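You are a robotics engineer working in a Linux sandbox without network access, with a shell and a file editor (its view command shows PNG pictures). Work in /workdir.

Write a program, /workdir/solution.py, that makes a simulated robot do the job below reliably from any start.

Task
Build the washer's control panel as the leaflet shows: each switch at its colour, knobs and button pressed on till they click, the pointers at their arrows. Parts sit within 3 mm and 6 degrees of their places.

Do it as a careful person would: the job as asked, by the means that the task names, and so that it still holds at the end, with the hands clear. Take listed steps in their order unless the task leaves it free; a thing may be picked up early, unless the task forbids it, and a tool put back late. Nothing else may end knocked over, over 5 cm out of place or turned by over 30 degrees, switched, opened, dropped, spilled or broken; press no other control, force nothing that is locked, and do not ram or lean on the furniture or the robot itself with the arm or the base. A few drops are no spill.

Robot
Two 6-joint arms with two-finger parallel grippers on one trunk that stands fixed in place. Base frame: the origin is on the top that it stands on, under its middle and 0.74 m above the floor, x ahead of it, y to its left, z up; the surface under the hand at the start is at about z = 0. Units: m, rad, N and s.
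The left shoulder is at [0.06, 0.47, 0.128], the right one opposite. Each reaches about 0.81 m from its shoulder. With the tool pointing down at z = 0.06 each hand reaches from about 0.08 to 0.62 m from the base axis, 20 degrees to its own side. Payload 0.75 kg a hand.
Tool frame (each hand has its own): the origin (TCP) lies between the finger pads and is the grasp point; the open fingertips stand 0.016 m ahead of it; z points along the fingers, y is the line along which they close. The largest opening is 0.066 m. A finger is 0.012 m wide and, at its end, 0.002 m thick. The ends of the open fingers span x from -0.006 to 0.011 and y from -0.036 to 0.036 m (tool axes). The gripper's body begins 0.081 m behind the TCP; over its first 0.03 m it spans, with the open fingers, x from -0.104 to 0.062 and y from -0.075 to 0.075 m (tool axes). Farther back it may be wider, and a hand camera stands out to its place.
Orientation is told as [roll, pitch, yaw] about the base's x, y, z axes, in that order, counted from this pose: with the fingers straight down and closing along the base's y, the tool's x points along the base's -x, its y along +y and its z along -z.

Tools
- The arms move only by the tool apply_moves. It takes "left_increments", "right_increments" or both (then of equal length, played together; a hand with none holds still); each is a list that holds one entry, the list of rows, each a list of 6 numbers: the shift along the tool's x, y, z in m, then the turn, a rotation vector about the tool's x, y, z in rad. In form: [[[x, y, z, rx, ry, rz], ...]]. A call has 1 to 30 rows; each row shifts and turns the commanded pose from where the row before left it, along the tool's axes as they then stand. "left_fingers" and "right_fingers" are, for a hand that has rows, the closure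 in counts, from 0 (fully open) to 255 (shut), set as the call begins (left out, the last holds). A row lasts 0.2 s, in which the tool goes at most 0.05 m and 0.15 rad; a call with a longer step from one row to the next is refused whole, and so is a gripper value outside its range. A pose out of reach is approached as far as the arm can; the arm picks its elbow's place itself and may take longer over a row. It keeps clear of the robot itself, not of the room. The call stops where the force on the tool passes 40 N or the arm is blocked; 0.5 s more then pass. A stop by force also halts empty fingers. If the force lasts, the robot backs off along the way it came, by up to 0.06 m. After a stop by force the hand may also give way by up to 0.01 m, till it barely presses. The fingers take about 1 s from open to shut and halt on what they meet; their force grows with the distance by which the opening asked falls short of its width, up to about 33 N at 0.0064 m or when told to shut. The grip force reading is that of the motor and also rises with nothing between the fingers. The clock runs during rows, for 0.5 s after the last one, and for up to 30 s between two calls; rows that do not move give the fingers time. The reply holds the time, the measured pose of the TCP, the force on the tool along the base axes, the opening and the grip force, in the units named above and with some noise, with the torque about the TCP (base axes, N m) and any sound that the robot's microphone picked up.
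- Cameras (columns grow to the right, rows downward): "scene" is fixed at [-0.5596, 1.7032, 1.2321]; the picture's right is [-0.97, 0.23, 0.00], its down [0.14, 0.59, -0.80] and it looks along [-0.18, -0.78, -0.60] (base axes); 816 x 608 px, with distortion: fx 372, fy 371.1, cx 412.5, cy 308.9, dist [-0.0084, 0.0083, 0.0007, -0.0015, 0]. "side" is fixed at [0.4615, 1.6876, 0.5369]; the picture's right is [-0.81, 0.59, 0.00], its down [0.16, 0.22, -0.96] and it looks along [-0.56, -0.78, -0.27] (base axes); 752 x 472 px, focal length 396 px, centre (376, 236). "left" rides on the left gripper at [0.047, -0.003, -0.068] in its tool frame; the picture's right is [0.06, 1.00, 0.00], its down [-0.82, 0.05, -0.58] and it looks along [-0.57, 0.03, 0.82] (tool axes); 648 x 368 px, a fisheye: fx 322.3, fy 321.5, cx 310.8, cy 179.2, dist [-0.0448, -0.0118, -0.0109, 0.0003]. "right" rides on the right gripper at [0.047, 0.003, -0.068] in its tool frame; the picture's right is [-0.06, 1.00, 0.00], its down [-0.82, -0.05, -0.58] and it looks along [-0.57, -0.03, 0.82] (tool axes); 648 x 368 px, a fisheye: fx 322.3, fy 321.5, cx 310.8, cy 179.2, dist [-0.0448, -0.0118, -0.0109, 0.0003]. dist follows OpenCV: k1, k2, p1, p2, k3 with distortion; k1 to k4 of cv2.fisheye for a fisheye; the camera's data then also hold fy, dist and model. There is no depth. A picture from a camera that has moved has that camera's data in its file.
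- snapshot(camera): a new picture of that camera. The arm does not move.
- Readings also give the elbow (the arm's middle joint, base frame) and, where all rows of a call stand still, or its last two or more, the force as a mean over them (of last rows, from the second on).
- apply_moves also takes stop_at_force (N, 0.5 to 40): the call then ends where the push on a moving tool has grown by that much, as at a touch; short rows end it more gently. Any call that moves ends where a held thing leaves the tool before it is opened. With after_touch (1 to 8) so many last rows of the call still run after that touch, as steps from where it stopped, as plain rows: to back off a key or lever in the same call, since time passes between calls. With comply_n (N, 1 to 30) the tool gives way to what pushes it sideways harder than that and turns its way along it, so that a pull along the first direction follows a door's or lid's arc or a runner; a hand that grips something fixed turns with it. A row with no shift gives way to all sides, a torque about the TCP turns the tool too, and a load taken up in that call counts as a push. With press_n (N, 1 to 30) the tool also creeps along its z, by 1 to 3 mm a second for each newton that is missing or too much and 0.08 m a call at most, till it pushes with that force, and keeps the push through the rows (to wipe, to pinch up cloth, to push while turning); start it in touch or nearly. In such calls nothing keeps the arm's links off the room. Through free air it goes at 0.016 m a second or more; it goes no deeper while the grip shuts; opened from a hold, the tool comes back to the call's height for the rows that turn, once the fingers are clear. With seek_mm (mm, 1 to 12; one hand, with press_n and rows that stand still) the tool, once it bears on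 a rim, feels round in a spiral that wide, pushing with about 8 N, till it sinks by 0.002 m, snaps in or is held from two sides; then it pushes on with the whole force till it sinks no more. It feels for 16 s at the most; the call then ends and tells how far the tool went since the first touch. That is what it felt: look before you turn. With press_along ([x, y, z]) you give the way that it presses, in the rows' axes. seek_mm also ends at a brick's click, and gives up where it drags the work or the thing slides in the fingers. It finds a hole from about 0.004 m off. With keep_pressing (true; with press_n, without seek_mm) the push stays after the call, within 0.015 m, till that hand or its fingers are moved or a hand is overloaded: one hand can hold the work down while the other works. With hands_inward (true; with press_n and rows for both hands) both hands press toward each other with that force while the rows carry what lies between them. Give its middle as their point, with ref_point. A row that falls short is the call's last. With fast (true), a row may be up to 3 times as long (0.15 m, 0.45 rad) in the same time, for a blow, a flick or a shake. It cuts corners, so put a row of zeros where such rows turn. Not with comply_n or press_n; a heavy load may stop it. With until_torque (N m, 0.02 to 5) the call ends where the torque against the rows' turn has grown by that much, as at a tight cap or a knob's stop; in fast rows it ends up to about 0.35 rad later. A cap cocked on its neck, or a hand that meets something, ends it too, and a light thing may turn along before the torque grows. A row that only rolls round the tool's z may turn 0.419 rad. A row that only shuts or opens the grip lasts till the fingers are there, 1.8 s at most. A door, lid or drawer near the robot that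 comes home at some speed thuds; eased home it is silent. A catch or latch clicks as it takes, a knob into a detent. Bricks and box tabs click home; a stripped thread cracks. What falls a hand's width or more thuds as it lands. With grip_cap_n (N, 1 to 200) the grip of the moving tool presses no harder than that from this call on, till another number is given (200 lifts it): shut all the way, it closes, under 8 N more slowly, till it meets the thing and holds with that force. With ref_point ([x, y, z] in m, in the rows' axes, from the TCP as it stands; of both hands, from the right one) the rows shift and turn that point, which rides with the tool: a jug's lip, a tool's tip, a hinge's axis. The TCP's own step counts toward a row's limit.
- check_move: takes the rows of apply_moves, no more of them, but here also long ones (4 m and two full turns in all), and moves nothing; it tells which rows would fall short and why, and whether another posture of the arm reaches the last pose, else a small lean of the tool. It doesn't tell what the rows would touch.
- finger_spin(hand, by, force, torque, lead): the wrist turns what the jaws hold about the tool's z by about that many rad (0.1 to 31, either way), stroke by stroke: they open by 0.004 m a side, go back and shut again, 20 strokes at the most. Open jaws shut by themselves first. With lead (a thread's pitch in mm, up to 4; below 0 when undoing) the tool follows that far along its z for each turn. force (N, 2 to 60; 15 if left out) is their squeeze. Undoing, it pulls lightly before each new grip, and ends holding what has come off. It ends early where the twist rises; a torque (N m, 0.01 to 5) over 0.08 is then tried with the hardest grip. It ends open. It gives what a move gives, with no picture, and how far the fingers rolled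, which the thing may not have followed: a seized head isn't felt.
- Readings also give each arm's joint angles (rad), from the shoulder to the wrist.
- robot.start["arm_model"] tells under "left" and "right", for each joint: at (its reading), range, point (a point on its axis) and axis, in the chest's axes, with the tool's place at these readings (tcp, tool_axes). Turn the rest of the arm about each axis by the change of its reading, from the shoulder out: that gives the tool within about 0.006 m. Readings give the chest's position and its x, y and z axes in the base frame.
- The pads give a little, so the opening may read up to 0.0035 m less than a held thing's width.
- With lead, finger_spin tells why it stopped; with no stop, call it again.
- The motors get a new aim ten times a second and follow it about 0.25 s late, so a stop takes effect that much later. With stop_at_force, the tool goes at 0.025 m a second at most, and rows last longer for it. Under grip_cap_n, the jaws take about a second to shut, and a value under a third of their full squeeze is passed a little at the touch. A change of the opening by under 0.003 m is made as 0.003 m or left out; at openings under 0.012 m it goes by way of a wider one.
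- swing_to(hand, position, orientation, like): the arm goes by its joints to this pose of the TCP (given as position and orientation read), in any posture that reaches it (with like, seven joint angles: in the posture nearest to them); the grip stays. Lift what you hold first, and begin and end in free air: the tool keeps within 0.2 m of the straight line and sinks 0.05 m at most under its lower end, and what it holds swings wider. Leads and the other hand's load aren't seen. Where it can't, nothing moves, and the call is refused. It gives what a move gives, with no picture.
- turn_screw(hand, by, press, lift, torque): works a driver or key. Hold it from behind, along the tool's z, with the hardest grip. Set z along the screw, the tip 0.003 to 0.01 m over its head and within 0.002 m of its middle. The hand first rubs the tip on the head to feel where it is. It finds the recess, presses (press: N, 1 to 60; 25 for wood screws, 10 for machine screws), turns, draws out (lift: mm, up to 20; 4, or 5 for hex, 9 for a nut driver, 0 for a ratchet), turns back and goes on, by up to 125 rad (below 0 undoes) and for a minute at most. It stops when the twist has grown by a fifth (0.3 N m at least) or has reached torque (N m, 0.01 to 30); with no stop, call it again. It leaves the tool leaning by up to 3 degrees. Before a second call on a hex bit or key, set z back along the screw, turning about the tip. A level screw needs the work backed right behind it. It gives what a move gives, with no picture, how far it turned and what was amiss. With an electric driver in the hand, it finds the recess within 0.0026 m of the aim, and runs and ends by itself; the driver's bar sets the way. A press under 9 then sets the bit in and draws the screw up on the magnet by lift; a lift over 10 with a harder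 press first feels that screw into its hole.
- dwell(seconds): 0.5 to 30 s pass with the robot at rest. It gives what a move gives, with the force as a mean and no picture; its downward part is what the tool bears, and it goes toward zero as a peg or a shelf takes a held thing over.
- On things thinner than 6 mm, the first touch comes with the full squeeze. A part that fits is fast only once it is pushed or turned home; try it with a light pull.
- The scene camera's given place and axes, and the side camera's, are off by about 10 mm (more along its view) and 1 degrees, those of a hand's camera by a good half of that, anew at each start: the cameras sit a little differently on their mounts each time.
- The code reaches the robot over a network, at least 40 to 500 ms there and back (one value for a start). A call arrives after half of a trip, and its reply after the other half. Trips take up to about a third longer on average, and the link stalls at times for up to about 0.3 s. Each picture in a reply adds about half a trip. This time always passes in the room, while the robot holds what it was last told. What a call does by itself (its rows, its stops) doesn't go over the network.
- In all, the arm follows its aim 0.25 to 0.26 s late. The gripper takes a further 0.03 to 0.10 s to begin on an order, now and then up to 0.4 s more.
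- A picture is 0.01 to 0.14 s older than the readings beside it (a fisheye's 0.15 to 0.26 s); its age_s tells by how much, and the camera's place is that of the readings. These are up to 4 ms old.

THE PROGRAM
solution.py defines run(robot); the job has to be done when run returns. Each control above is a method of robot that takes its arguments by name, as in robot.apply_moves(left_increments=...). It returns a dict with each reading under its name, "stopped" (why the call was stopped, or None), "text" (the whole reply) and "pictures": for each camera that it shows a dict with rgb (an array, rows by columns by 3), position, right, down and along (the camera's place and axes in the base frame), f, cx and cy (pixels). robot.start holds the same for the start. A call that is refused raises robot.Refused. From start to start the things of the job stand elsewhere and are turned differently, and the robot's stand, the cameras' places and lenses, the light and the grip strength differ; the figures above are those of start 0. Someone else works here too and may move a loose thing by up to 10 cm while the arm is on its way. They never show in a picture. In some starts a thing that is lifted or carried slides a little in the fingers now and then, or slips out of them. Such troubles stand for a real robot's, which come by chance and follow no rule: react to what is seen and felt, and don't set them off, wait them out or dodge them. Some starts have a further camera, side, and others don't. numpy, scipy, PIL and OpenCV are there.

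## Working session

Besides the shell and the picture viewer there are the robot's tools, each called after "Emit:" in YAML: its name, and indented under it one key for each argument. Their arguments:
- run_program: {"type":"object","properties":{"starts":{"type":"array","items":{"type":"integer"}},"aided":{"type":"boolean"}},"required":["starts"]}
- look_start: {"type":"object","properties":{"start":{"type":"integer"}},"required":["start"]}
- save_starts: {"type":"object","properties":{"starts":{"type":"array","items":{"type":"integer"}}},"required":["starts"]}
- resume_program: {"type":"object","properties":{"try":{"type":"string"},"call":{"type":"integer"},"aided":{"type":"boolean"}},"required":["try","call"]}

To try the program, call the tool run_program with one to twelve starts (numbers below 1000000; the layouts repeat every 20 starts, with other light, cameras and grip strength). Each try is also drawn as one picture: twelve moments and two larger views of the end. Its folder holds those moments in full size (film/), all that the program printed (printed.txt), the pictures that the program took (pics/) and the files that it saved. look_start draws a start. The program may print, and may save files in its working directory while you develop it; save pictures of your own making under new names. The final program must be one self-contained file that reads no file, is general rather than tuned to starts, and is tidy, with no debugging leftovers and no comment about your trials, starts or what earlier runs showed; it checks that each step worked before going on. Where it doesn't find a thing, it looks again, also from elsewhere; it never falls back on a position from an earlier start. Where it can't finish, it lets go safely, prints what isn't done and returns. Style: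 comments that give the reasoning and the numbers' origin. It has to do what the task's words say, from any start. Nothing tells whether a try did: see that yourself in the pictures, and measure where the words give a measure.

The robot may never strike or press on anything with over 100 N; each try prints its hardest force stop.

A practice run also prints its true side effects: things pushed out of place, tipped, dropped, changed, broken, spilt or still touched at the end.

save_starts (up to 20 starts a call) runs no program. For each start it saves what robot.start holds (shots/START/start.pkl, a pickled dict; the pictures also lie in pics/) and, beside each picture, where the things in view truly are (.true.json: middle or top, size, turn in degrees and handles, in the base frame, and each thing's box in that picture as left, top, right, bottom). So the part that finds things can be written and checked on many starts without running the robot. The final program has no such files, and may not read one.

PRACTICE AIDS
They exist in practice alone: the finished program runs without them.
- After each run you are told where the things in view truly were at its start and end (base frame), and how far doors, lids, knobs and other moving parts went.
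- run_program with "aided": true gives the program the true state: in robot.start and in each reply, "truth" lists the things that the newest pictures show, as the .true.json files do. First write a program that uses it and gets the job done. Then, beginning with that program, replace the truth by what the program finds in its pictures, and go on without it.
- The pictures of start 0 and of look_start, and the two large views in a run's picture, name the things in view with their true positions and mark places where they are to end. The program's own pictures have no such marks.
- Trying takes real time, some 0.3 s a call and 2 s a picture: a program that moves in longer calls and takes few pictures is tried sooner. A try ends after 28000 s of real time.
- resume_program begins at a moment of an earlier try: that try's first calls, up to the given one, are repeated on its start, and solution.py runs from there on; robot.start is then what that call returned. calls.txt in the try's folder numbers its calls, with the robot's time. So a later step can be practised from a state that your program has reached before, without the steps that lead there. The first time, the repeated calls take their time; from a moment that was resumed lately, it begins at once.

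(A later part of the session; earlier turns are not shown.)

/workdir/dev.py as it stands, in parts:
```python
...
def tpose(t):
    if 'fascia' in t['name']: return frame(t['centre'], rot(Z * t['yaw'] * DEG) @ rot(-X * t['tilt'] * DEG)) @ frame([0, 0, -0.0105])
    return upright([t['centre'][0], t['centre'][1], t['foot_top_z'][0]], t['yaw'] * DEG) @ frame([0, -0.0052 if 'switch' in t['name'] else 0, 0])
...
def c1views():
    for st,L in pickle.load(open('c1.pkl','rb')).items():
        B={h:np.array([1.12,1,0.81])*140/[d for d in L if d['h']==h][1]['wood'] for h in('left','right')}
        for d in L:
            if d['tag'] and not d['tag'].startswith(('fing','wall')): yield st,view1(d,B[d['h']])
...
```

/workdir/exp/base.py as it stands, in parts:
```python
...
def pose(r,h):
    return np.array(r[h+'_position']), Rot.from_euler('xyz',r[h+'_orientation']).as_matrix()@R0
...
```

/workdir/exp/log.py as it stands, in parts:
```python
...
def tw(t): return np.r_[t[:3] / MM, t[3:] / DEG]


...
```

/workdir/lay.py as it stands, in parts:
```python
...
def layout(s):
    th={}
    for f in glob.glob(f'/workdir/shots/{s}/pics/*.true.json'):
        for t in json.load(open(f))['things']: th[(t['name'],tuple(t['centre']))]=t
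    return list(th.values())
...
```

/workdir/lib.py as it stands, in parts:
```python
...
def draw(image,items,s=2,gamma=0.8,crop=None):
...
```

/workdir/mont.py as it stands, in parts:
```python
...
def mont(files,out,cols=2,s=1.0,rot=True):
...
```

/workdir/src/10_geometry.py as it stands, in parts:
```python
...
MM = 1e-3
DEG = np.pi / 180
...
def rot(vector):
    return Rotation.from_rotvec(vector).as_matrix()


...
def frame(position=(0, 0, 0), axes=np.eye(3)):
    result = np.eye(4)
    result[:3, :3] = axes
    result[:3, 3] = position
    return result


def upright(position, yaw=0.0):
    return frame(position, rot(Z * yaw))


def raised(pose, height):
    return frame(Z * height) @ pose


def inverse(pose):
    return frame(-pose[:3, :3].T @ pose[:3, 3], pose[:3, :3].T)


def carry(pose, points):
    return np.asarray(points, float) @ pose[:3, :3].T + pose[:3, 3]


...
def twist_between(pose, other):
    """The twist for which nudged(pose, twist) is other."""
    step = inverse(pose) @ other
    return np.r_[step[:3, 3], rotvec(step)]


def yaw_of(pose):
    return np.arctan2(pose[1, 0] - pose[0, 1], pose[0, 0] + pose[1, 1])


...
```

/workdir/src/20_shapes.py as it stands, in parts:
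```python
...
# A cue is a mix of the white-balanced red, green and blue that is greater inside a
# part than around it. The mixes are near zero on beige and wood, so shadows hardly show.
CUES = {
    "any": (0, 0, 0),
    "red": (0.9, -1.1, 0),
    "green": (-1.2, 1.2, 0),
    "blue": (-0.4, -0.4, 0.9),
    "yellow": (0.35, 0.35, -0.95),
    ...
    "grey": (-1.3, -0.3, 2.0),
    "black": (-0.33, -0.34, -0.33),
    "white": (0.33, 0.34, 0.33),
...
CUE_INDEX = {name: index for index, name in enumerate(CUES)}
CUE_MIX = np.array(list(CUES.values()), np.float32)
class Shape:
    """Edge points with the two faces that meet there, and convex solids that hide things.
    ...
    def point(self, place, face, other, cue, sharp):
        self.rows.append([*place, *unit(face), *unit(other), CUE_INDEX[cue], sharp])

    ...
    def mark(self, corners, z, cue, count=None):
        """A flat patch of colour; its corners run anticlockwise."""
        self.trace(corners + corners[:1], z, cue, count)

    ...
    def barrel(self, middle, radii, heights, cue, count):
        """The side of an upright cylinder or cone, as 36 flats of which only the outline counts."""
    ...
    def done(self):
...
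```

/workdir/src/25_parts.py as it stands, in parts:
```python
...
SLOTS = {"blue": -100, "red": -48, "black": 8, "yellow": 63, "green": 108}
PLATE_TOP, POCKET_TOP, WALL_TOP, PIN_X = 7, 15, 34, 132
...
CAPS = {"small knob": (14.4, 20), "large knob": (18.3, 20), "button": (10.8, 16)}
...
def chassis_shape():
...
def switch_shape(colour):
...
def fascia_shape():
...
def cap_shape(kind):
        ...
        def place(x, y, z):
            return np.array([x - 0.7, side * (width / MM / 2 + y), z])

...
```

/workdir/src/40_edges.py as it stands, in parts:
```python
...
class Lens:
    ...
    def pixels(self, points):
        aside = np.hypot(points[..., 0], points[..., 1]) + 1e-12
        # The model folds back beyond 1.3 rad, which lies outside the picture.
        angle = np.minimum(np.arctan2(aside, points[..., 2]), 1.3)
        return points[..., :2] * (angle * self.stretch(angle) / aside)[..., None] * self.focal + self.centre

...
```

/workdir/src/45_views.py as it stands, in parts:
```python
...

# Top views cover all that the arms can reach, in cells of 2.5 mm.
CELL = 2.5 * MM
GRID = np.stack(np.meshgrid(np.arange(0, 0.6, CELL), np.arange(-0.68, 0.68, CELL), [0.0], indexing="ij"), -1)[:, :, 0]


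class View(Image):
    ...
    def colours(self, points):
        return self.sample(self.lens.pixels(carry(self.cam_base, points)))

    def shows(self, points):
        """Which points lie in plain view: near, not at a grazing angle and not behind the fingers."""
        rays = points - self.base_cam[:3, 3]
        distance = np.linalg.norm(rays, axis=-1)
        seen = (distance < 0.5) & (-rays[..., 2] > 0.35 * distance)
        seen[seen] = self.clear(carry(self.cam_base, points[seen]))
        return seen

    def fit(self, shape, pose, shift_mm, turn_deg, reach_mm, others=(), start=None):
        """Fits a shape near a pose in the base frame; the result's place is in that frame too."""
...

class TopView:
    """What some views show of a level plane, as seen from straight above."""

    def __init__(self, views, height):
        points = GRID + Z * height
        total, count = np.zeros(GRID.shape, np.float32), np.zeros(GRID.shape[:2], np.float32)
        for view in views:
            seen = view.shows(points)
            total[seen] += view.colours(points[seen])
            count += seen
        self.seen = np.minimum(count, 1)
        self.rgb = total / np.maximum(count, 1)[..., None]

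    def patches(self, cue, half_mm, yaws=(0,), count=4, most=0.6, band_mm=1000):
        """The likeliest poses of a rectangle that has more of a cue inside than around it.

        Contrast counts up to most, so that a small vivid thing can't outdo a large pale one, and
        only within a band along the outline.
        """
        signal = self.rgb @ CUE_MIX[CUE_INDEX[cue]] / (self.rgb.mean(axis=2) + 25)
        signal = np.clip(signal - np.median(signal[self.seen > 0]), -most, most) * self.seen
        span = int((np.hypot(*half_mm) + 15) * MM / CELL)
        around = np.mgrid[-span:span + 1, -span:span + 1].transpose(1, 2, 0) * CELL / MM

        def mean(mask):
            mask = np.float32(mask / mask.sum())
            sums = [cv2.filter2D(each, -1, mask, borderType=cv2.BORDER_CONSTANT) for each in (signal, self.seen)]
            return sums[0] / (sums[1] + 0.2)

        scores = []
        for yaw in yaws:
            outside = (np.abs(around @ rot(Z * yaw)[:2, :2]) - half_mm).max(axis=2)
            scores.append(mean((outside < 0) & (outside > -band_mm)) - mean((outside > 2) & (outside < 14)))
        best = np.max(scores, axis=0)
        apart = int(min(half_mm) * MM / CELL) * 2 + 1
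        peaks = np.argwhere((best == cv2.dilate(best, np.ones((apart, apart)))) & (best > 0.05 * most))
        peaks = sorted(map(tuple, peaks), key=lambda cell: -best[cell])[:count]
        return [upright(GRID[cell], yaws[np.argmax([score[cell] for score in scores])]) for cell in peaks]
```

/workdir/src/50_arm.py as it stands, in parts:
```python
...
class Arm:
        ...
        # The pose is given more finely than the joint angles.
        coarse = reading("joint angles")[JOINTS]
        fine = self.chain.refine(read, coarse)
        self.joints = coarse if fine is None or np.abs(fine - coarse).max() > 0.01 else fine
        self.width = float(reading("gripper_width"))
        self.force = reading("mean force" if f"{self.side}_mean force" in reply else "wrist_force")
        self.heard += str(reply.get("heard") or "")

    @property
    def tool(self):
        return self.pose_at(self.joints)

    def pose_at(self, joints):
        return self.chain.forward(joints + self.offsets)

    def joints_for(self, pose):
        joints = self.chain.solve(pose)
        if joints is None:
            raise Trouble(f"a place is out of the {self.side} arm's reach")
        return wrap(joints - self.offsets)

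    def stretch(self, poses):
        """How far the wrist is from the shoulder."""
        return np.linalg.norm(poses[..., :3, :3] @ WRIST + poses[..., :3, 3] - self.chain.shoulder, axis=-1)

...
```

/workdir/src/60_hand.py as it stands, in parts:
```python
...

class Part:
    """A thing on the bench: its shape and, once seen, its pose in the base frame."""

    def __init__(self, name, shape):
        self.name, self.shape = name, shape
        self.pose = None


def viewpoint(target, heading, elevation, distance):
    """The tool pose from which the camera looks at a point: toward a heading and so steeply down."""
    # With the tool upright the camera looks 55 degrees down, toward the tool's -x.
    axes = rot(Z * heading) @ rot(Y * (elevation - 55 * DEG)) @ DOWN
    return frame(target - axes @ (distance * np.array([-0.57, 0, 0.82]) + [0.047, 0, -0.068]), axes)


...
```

View /workdir/v/a.png

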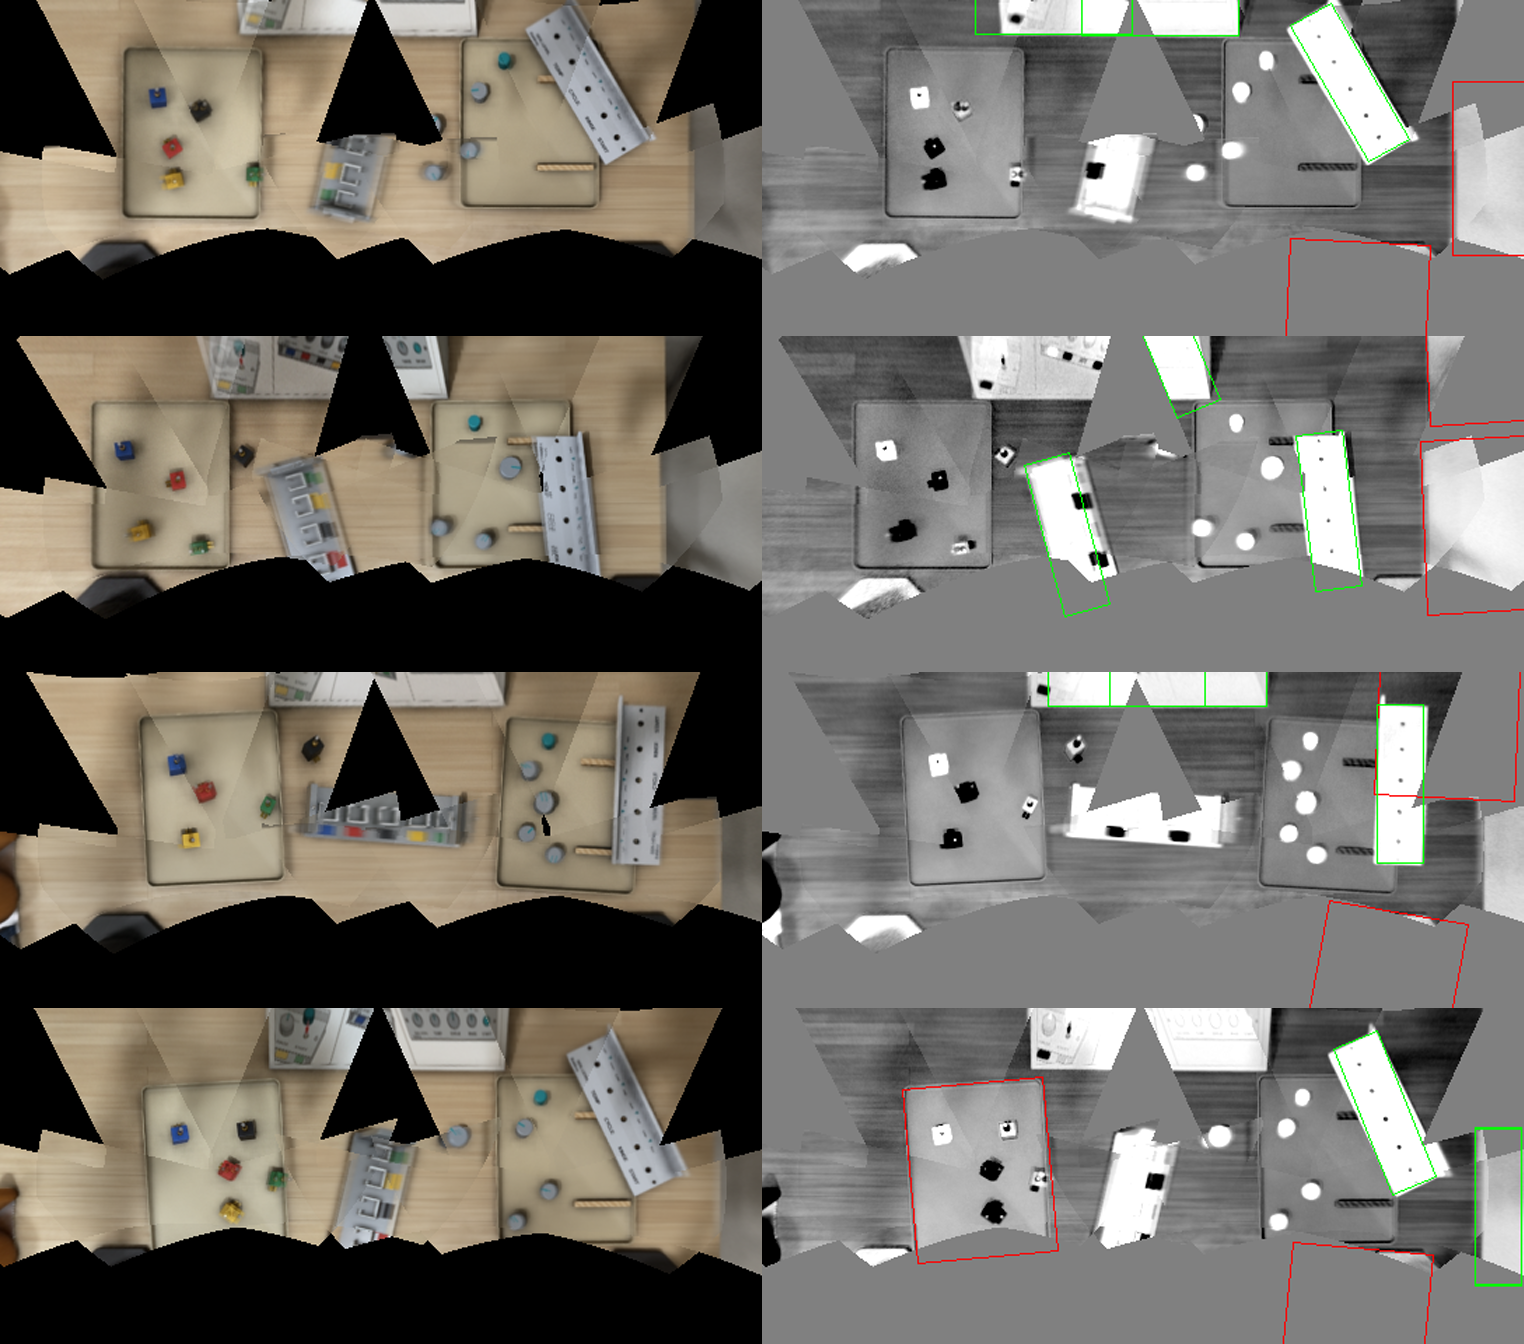

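```bash
cd /workdir && cat > t1.py <<'E'
from dev import *
import lay
V={}
for st,v in c1views():
    if v.tag=='survey': V.setdefault(st,[]).append(v)
out=[]
for st,vs in V.items():
  for h in (0,2):
    t=TopView(vs[h:h+2],0.012)
    tr=[x for x in lay.layout(st) if ('switch tray','','knob tray')[h] in x['name']][0]
    q=np.abs(carry(inverse(upright(tr['centre'],tr['yaw']*DEG)),GRID)[...,:2])-np.array(tr['size'][:2])/2; d=q.max(2)
    for nm,m in(('tray',(d<-0.008)&(d>-0.025)),('wood',(d>0.006)&(d<0.02))):
        c=t.rgb[m&(t.seen>0)]; c=c/c[:,1:2]; print(st,h,nm,np.median(c,0)[[0,2]].round(3)*100,end=' ')
    print()
    s=t.rgb@np.float32([-2.8,4,-1.2])/(t.rgb.mean(2)+25); s=(s-np.median(s[t.seen>0]))*t.seen
    out.append(np.repeat(np.clip(128+s*350,0,255).astype(np.uint8)[::-1,::-1,None],3,2))
mont(out,'v/a.png',2,1.0,False)
E
python3 t1.py
```

```text
1 0 tray [107.7  82.8] 1 0 wood [113.3  81.1] 
1 2 tray [108.3  83.4] 1 2 wood [113.3  82. ] 
3 0 tray [108.6  83.3] 3 0 wood [113.3  81.9] 
3 2 tray [105.7  84.6] 3 2 wood [110.3  83.2] 
6 0 tray [106.9  84.2] 6 0 wood [113.1  81.2] 
6 2 tray [109.   82.2] 6 2 wood [113.7  81. ] 
16 0 tray [104.   85.2] 16 0 wood [112.   80.7] 
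16 2 tray [108.7  82.2] 16 2 wood [113.8  80.6] 
```

View /workdir/v/a.png

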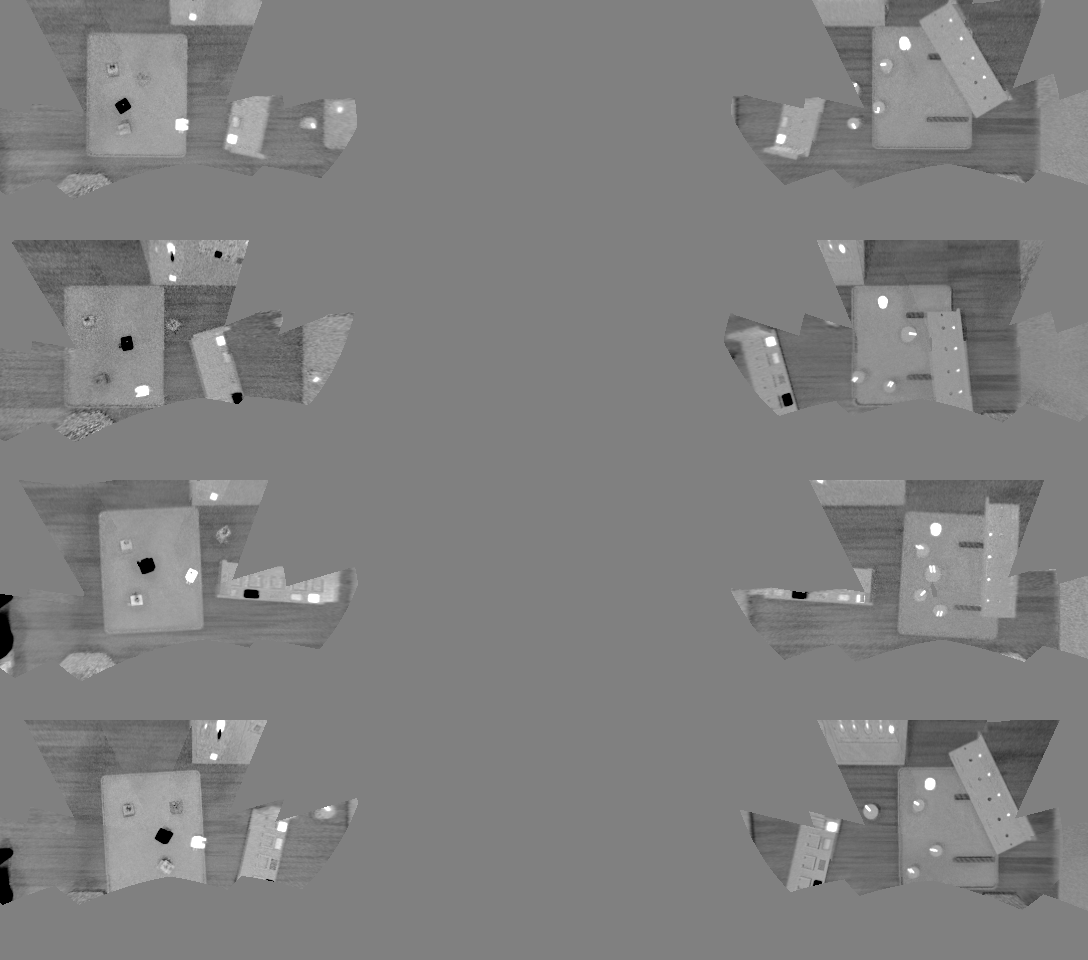

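```bash
cd /workdir && python3 - <<'E'
p='/workdir/src/20_shapes.py'; s=open(p).read()
s=s.replace('''    "black": (-0.33''','''    "beige": (-4.0, 6.8, -2.8),
    "black": (-0.33''')
s=s.replace("The mixes are near zero on beige and wood, so shadows hardly show.","The colours' mixes are near zero on wood, so shadows hardly show.")
open(p,'w').write(s)
p='/workdir/src/45_views.py'; s=open(p).read()
a=s.index('class TopView')
s=s[:a]+'''class TopView:
    """What some views show of a level plane, as seen from straight above, within an area.

    The area is given by its low and high corner. Around it, a border of 0.17 m (half the longest
    thing) or less is taken in too.
    """

    def __init__(self, views, height, area, border):
        self.area = area
        low, high = area[0] - border, area[1] + border
        self.points = np.stack(np.meshgrid(*map(np.arange, low, high, [CELL] * 2), [height], indexing="ij"), -1)[:, :, 0]
        total, count = np.zeros(self.points.shape, np.float32), np.zeros(self.points.shape[:2], np.float32)
        for view in views:
            seen = view.shows(self.points)
            total[seen] += view.colours(self.points[seen])
            count += seen
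        self.seen = np.minimum(count, 1)
        self.rgb = total / np.maximum(count, 1)[..., None]

    def patches(self, cue, half_mm, yaws=(0,), count=4, most=0.6, band_mm=1000):
        """The likeliest poses of a rectangle that has more of a cue inside than around it.

        Contrast counts up to most, so that a small vivid thing can't outdo a large pale one, and
        only within a band along the outline.
        """
        if not self.seen.any():
            return []
        signal = self.rgb @ CUE_MIX[CUE_INDEX[cue]] / (self.rgb.mean(axis=2) + 25)
        signal = np.clip(signal - np.median(signal[self.seen > 0]), -most, most) * self.seen
        span = int((np.hypot(*half_mm) + 15) * MM / CELL)
        around = np.mgrid[-span:span + 1, -span:span + 1].transpose(1, 2, 0) * CELL / MM

        def mean(mask):
            mask = np.float32(mask / mask.sum())
            sums = [cv2.filter2D(each, -1, mask, borderType=cv2.BORDER_CONSTANT) for each in (signal, self.seen)]
            return sums[0] / (sums[1] + 0.2)

        scores = []
        for yaw in yaws:
            outside = (np.abs(around @ rot(Z * yaw)[:2, :2]) - half_mm).max(axis=2)
            scores.append(mean((outside < 0) & (outside > -band_mm)) - mean((outside > 2) & (outside < 14)))
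        best = np.max(scores, axis=0) * within(self.area, self.points)
        apart = int(min(half_mm) * MM / CELL) * 2 + 1
        peaks = np.argwhere((best == cv2.dilate(best, np.ones((apart, apart)))) & (best > 0.08 * most))
        peaks = sorted(map(tuple, peaks), key=lambda cell: -best[cell])[:count]
        return [upright(self.points[cell] * [1, 1, 0], yaws[np.argmax([score[cell] for score in scores])])
                for cell in peaks]


def within(area, points):
    return np.all((points[..., :2] >= area[0]) & (points[..., :2] <= area[1]), axis=-1)


def area_around(pose, radius):
    return pose[:2, 3] + np.array([[-radius], [radius]])


'''
s=s.replace('''# Top views cover all that the arms can reach, in cells of 2.5 mm.
CELL = 2.5 * MM
GRID = np.stack(np.meshgrid(np.arange(0, 0.6, CELL), np.arange(-0.68, 0.68, CELL), [0.0], indexing="ij"), -1)[:, :, 0]
''','''CELL = 2.5 * MM
''')
s=s.replace('''    The area is given by its low and high corner. Around it, a border of 0.17 m (half the longest
    thing) or less is taken in too.
''','''    The area is given by its low and high corner, and holds the middles of the things sought; the
    border takes in the rest of them.
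''')
open(p,'w').write(s)
E
cat > src/47_things.py <<'E'
# ---------------------------------------------------------------------------
# The things on the bench, and how each is found in a picture
# ---------------------------------------------------------------------------

# Where things can lie: between the mast and the leaflet, and short of the wall on the right.
BENCH = np.array([[0.06, -0.56], [0.54, 0.6]])
# Right fits find half of the expected edges or more, wrong ones about a third.
GOOD_MATCH = 0.5


class Part:
    """A thing of the job: its shape and, once seen, its pose in the base frame."""

    def __init__(self, name, shape):
        self.name, self.shape = name, shape
        self.pose = None

    def spot(self, view, area, others=()):
        """The fits of this part wherever in an area the view hints at it, the best first."""
        fits = [self.fit_loose(view, guess, others) for guess in self.guesses(view, area)]
        return sorted(fits, key=lambda fit: -fit.worth)

    def fit_loose(self, view, guess, others):
        # A loose part stands on the bench or on a tray's floor, which is 4 mm higher.
        return view.fit(self.shape, raised(guess, 2 * MM), [6, 6, 2], [1, 1, 20], 5, others)


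class Switch(Part):
    def __init__(self, colour):
        super().__init__(f"{colour} switch", switch_shape(colour))
        self.colour = colour

    def guesses(self, view, area):
        seeds = TopView([view], 0.015, area, 0.03).patches(self.colour, (13, 13), count=3)
        return [seed @ upright([0, 0, 0], yaw) for seed in seeds for yaw in np.arange(12) * 30 * DEG]


class Cap(Part):
    """A knob or the button."""

    def __init__(self, kind):
        super().__init__(kind, cap_shape(kind))
        self.radius, self.height = np.array(CAPS[kind]) * MM

    def guesses(self, view, area):
        cue = "teal" if self.name == "button" else "grey"
        seeds = TopView([view], 0.014, area, 0.04).patches(cue, [self.radius / MM] * 2, count=8, most=0.4)
        return [self.pointing(view, raised(seed, 2 * MM)) @ frame([0, 0, -2 * MM]) for seed in seeds]

    def fit_loose(self, view, guess, others):
        first = super().fit_loose(view, guess, others)
        return view.fit(self.shape, self.pointing(view, first.place), 2, [1, 1, 5], 1, others)

    def pointing(self, view, pose):
        """The pose, turned so that its y runs along the teal pointer."""
        angles = np.arange(90) * 4 * DEG
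        lines = rot(np.outer(angles, Z)) @ Y
        points = lines[:, None] * np.linspace(0.3, 0.85, 8)[:, None] * self.radius + Z * (self.height - 0.7 * MM)
        teal = (view.colours(carry(pose, points)) @ CUES["teal"]).mean(axis=1)
        peak = np.maximum(teal - (teal.max() + np.median(teal)) / 2, 0)
        return pose @ upright([0, 0, 0], np.angle(peak @ np.exp(1j * angles)))


class Fascia(Part):
    def __init__(self):
        super().__init__("fascia", fascia_shape())

    def guesses(self, view, area):
        seeds = TopView([view], 0.015, area, 0.16).patches("grey", (140, 43), np.arange(24) * 7.5 * DEG, 3, 0.35)
        # It lies on two sticks, 14 mm up, or has slid off them with its lip down.
        return [seed @ upright([0, 0, 0.014], yaw) @ frame([x, 0, 0], rot(-X * tilt))
                for seed in seeds for yaw in (0, np.pi) for tilt in (0, 18 * DEG) for x in (-0.012, 0, 0.012)]

    def fit_loose(self, view, guess, others):
        return view.fit(self.shape, guess, [15, 8, 5], [8, 3, 6], 12, others)


class Chassis(Part):
    def __init__(self):
        super().__init__("chassis", chassis_shape())

    def guesses(self, view, area):
        """Any two of the coloured patches fix a pose. Their true spacing also corrects the camera's height."""
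        top, eye = TopView([view], PLATE_TOP * MM, area, 0.12), view.base_cam[:3, 3]
        top.area = area + [[-0.1], [0.1]]
        found = [(SLOTS[colour] * MM, raised(seed, PLATE_TOP * MM)[:3, 3])
                 for colour in ("blue", "red", "yellow", "green") for seed in top.patches(colour, (11, 11), count=3)]
        poses = []
        for (x, first), (other_x, second) in permutations(found, 2):
            scale = (other_x - x) / (np.linalg.norm(second - first) + 1e-9)
            if 0.75 < scale < 1.35:
                middle = upright(eye + scale * ((first + second) / 2 - eye), np.arctan2(*(second - first)[1::-1]))
                poses.append(middle @ frame([-(x + other_x) / 2, 31 * MM, -PLATE_TOP * MM]))
        return poses

    def fit_loose(self, view, guess, others):
        return view.fit(self.shape, guess, 15, 5, 9, others)


E
python3 - <<'E'
p='/workdir/src/60_hand.py'; s=open(p).read()
a=s.index('class Part'); b=s.index('def viewpoint')
open(p,'w').write(s[:a]+s[b:])
p='/workdir/src/40_edges.py'; s=open(p).read()
s=s.rstrip()+'''

    @property
    def worth(self):
        """The match, marked down where little of the shape is in view."""
        return self.match * self.size / (self.size + 10)


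'''
open(p,'w').write(s)
E
cat > t1.py <<'E'
from dev import *
import lay
P={'left':[Switch(c) for c in SLOTS]+[Chassis()],'right':[Cap(k) for k in CAPS]+[Fascia(),Chassis()]}
V={}
for st,v in c1views():
    if v.tag!='survey': continue
    V.setdefault(st,[]).append(v); s=f'{st} {v.hand.side[0]} '
    for p in P[v.hand.side]:
        T=[tpose(t) for t in v.truth if p.name in t['name'] and 'tray' not in t['name']]
        t0=time.time(); F=p.spot(v,BENCH); dt=time.time()-t0
        s+=f'| {p.name[:5]} '
        used=[]
        for f in F:
            if any(np.linalg.norm(f.place[:2,3]-u)<0.015 for u in used): continue
            used.append(f.place[:2,3])
            e=min([tw(twist_between(t,f.place)) for t in T] or [np.full(6,99)],key=lambda e:np.linalg.norm(e[:2]))
            ok=np.linalg.norm(e[:2])<12
            s+=('%d'%(f.worth*100))+('' if ok and (abs(e[5])<8 or p.name=='button') else '/%d'%e[5] if ok else 'X')+' '
            if not ok: break
    print(s)
for st,vs in V.items():
    for k,(nm,area) in enumerate((('switch tray',np.array([[.22,.2],[.48,.5]])),('knob tray',np.array([[.22,-.45],[.48,-.12]])))):
        tr=[x for x in lay.layout(st) if nm in x['name']][0]
        T=TopView(vs[2*k:2*k+2],0.012,area,0.17).patches('beige',(154,124),np.arange(-12,13,1.5)*DEG,1,0.15,12)[0]
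        print(st,nm,(T[:2,3]-tr['centre'][:2])/MM,yaw_of(T)/DEG-tr['yaw']-90)
E
time python3 t1.py
```

```text
1 l | blue  67 15X | red s 74 25X | black 69X | yello 71X | green 70 40X | chass 79 24X 
1 l | blue  20X | red s 54X | black 59 30X | yello 75 27X | green 72 32X | chass 82 13X 
1 r | small 30/14 25 15X | large 25X | butto 57 29X | fasci 92 70X | chass 18X 
1 r | small 55 52 50 37X | large 36/-10 25X | butto 63 41X | fasci 88 52X | chass 79 10X 
3 l | blue  55 22X | red s 69 53X | black 66X | yello 75 71X | green 40/88 38X | chass 85 22X 
3 l | blue  19X | red s 22X | black 35 35X | yello 72 22X | green 59 19X | chass 87 22X 
3 r | small 36 26/40 23/-159 12X | large 17X | butto 28X | fasci 85 63X | chass 11X 
3 r | small 52 48 41X | large 61 22X | butto 54 23X | fasci 81 65X | chass 81 33X 
6 l | blue  67 18X | red s 77 23X | black 73X | yello 74X | green 37X | chass 74X 
6 l | blue  52/178 24X | red s 71 34X | black 60 27X | yello 69X | green 69 16X | chass 79 57X 
6 r | small 53 49X | large 43 18X | butto 60 20X | fasci 84 42X | chass 13X 
6 r | small 67 64 57 18X | large 59 31X | butto 68 26X | fasci 75 72X | chass 80 11X 
16 l | blue  66 17X | red s 74 24X | black 69X | yello 70X | green 69 44X | chass 14X 
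16 l | blue  27X | red s 80 22X | black 60 28X | yello 75X | green 79 22X | chass 88 14X 
16 r | small 47 43 12X | large 13X | butto 47 24X | fasci 88 57X | chass 70 12X 
16 r | small 57 56 36 27X | large 55 22X | butto 54 29X | fasci 85 66X | chass 79 39X 
1 switch tray [-1. -2.] 1.0
1 knob tray [-2.  -2.5] 0.0
3 switch tray [ 0.5 -2.5] 0.0
3 knob tray [-2. -0.] 0.0
6 switch tray [ 2. -3.] 0.0
6 knob tray [-1. -2.] 1.0
16 switch tray [1.5 0. ] -1.0
16 knob tray [-2.5 -1.5] -1.0
real	1m17.599s
user	1m30.253s
sys	0m0.608s
```

```bash
cd /workdir && cat > t2.py <<'E'
from dev import *
out=[];n=0
for st,v in c1views():
    if st not in(6,16) or not ('knob' in v.tag or 'button' in v.tag): continue
    kind=[k for k in CAPS if k in v.tag][0]; p=Cap(kind)
    T=[tpose(t) for t in v.truth if kind in t['name']]
    if not T: continue
    t=min(T,key=lambda t:np.linalg.norm(v.lens.pixels(carry(v.cam_base,t[:3,3]))-[310,150]))
    f=p.fit_loose(v,t,()); c=v.lens.pixels(carry(f.pose,[0,0,.01])); d=np.linalg.norm(f.pose[:3,3])
    if d>0.17: continue
    r=int(0.026*322/d); box=np.array([c[0]-r,c[1]-r,c[0]+r,c[1]+r]).clip(0)
    s=200/(2*r)
    a=draw(v,[],s,0.8,box); b=draw(v,[(p.shape,f.pose)],s,0.8,box)
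    a,b=[cv2.resize(x,(200,200))[::-1,::-1].copy() for x in(a,b)]; cv2.putText(b,'%.2f d%d'%(f.match,d*1e3),(3,14),0,.5,(0,255,255),1)
    out+=[a,b]
mont(out[:32],'v/a.png',8,1,False)
E
python3 t2.py
```

```text
(no output)
```

View /workdir/v/a.png

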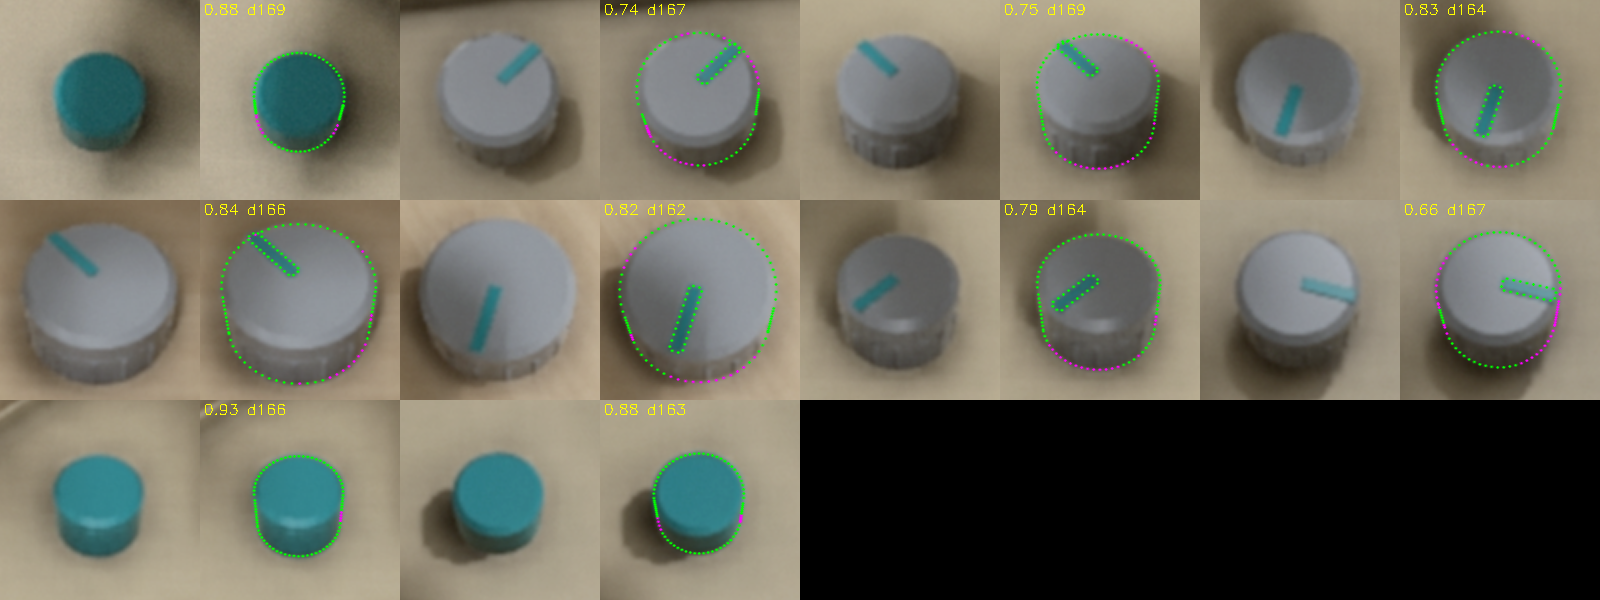

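```bash
cd /workdir && cat > t2.py <<'E'
from dev import *
def cap2(kind,dr=0,top=-1,bevel=2,low='grey',side='grey',crease=None,rlow=0):
    shape = Shape()
    radius, height = CAPS[kind]; radius+=dr; top=height+top
    cue = "teal" if kind == "button" else "grey"
    if kind=='button': low=side=cue
    shape.barrel((0, 0), (radius+rlow, radius), (0, top - bevel), side, 10)
    shape.barrel((0, 0), (radius, radius - bevel), (top - bevel, top), cue, 0)
    for angle in np.arange(60) * 6 * DEG:
        out = rot(Z * angle) @ X
        shape.point((radius+rlow) * out, out, -Z, low, False)
        shape.point(radius * out + (top - bevel) * Z, out, out + Z, cue, False)
        shape.point((radius - bevel) * out + top * Z, out + Z, Z, cue, False)
        if crease is not None: shape.point((radius+0.1) * out + (top - crease) * Z, out, out+Z, 'any', True)
    if kind != "button":
        shape.mark([(-1.5, 1), (1.5, 1), (1.5, radius - 1), (-1.5, radius - 1)], top + 0.3, "teal")
    return shape.done()
D=[]
for st,v in c1views():
    if v.hand.side!='right' or v.tag in('chassis','fascia'): continue
    for t in v.truth:
        for k in CAPS:
            if k in t['name']:
                f=Cap(k).fit_loose(v,tpose(t),())
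                if f.size>15 and f.match>.35 and np.linalg.norm(f.pose[:3,3])<0.2: D.append((k,v,f.place,tpose(t)))
    v.rgb=v.rgb[:,:,:1]
print(len(D))
def ev(**kw):
    S={k:cap2(k,**kw) for k in CAPS}; s=str(kw).ljust(60)
    for k in CAPS:
        F=[(v.fit(S[k],t,[3,3,3],[3,3,5],2,start=p),t) for kk,v,p,t in D if kk==k]; E=np.array([tw(twist_between(t,f.place)) for f,t in F])
        s+=' | %.2f z %.1f+-%.1f tilt %.1f xy %.2f'%(np.mean([f.match for f,t in F]),E[:,2].mean(),E[:,2].std(),np.sqrt((E[:,3:5]**2).mean()),np.sqrt((E[:,:2]**2).mean()))
    print(s)
ev();ev(dr=-.2);ev(dr=-.4);ev(top=-.5);ev(top=-1.5);ev(bevel=1.5);ev(bevel=1.2,dr=-.3);ev(low='any');ev(low='any',side='any');ev(low='black',side='any');ev(crease=2);ev(crease=2.5);ev(rlow=-.5);ev(rlow=.4)
E
python3 t2.py
```

```text
104
{}                                                           | 0.78 z -1.0+-1.2 tilt 0.6 xy 1.53 | 0.79 z -0.4+-1.2 tilt 0.5 xy 1.51 | 0.89 z -0.5+-1.2 tilt 1.4 xy 1.86
{'dr': -0.2}                                                 | 0.78 z -0.0+-1.3 tilt 0.6 xy 1.59 | 0.78 z 0.5+-1.2 tilt 0.6 xy 1.64 | 0.89 z 1.0+-1.1 tilt 1.3 xy 2.04
{'dr': -0.4}                                                 | 0.78 z 0.8+-1.5 tilt 0.7 xy 1.71 | 0.78 z 1.1+-1.5 tilt 0.7 xy 1.76 | 0.89 z 2.4+-1.4 tilt 1.1 xy 2.42
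{'top': -0.5}                                                | 0.78 z -1.6+-1.3 tilt 0.6 xy 1.56 | 0.78 z -1.0+-1.3 tilt 0.5 xy 1.46 | 0.90 z -1.4+-1.4 tilt 1.4 xy 1.82
{'top': -1.5}                                                | 0.79 z -0.5+-1.2 tilt 0.6 xy 1.55 | 0.78 z 0.2+-1.0 tilt 0.6 xy 1.54 | 0.87 z 0.3+-1.1 tilt 1.5 xy 1.96
{'bevel': 1.5}                                               | 0.77 z -1.6+-1.3 tilt 0.9 xy 1.54 | 0.78 z -1.0+-1.3 tilt 0.7 xy 1.47 | 0.90 z -1.4+-1.3 tilt 1.4 xy 1.82
{'bevel': 1.2, 'dr': -0.3}                                   | 0.77 z -0.6+-1.5 tilt 0.9 xy 1.57 | 0.77 z -0.2+-1.5 tilt 0.7 xy 1.56 | 0.91 z 0.4+-1.5 tilt 1.4 xy 1.91
{'low': 'any'}                                               | 0.82 z -0.5+-1.1 tilt 0.6 xy 1.80 | 0.82 z 0.2+-0.9 tilt 0.7 xy 1.78 | 0.89 z -0.5+-1.2 tilt 1.4 xy 1.86
{'low': 'any', 'side': 'any'}                                | 0.83 z -0.4+-1.1 tilt 0.6 xy 1.80 | 0.84 z 0.2+-1.0 tilt 0.7 xy 1.80 | 0.89 z -0.5+-1.2 tilt 1.4 xy 1.86
{'low': 'black', 'side': 'any'}                              | 0.78 z -0.4+-1.0 tilt 0.8 xy 1.76 | 0.78 z 0.2+-0.9 tilt 0.7 xy 1.79 | 0.89 z -0.5+-1.2 tilt 1.4 xy 1.86
{'crease': 2}                                                | 0.78 z -1.0+-1.2 tilt 0.5 xy 1.58 | 0.77 z -0.4+-1.1 tilt 0.5 xy 1.53 | 0.87 z -0.6+-1.1 tilt 1.4 xy 1.88
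{'crease': 2.5}                                              | 0.78 z -1.0+-1.2 tilt 0.7 xy 1.57 | 0.76 z -0.4+-1.2 tilt 0.6 xy 1.49 | 0.85 z -0.4+-1.2 tilt 1.5 xy 1.89
{'rlow': -0.5}                                               | 0.78 z -0.6+-1.2 tilt 0.9 xy 1.61 | 0.77 z -0.0+-1.0 tilt 0.9 xy 1.59 | 0.87 z 0.6+-1.0 tilt 1.2 xy 2.23
{'rlow': 0.4}                                                | 0.78 z -1.6+-1.4 tilt 0.6 xy 1.55 | 0.78 z -0.9+-1.4 tilt 0.6 xy 1.47 | 0.87 z -1.4+-1.5 tilt 1.3 xy 1.87
```

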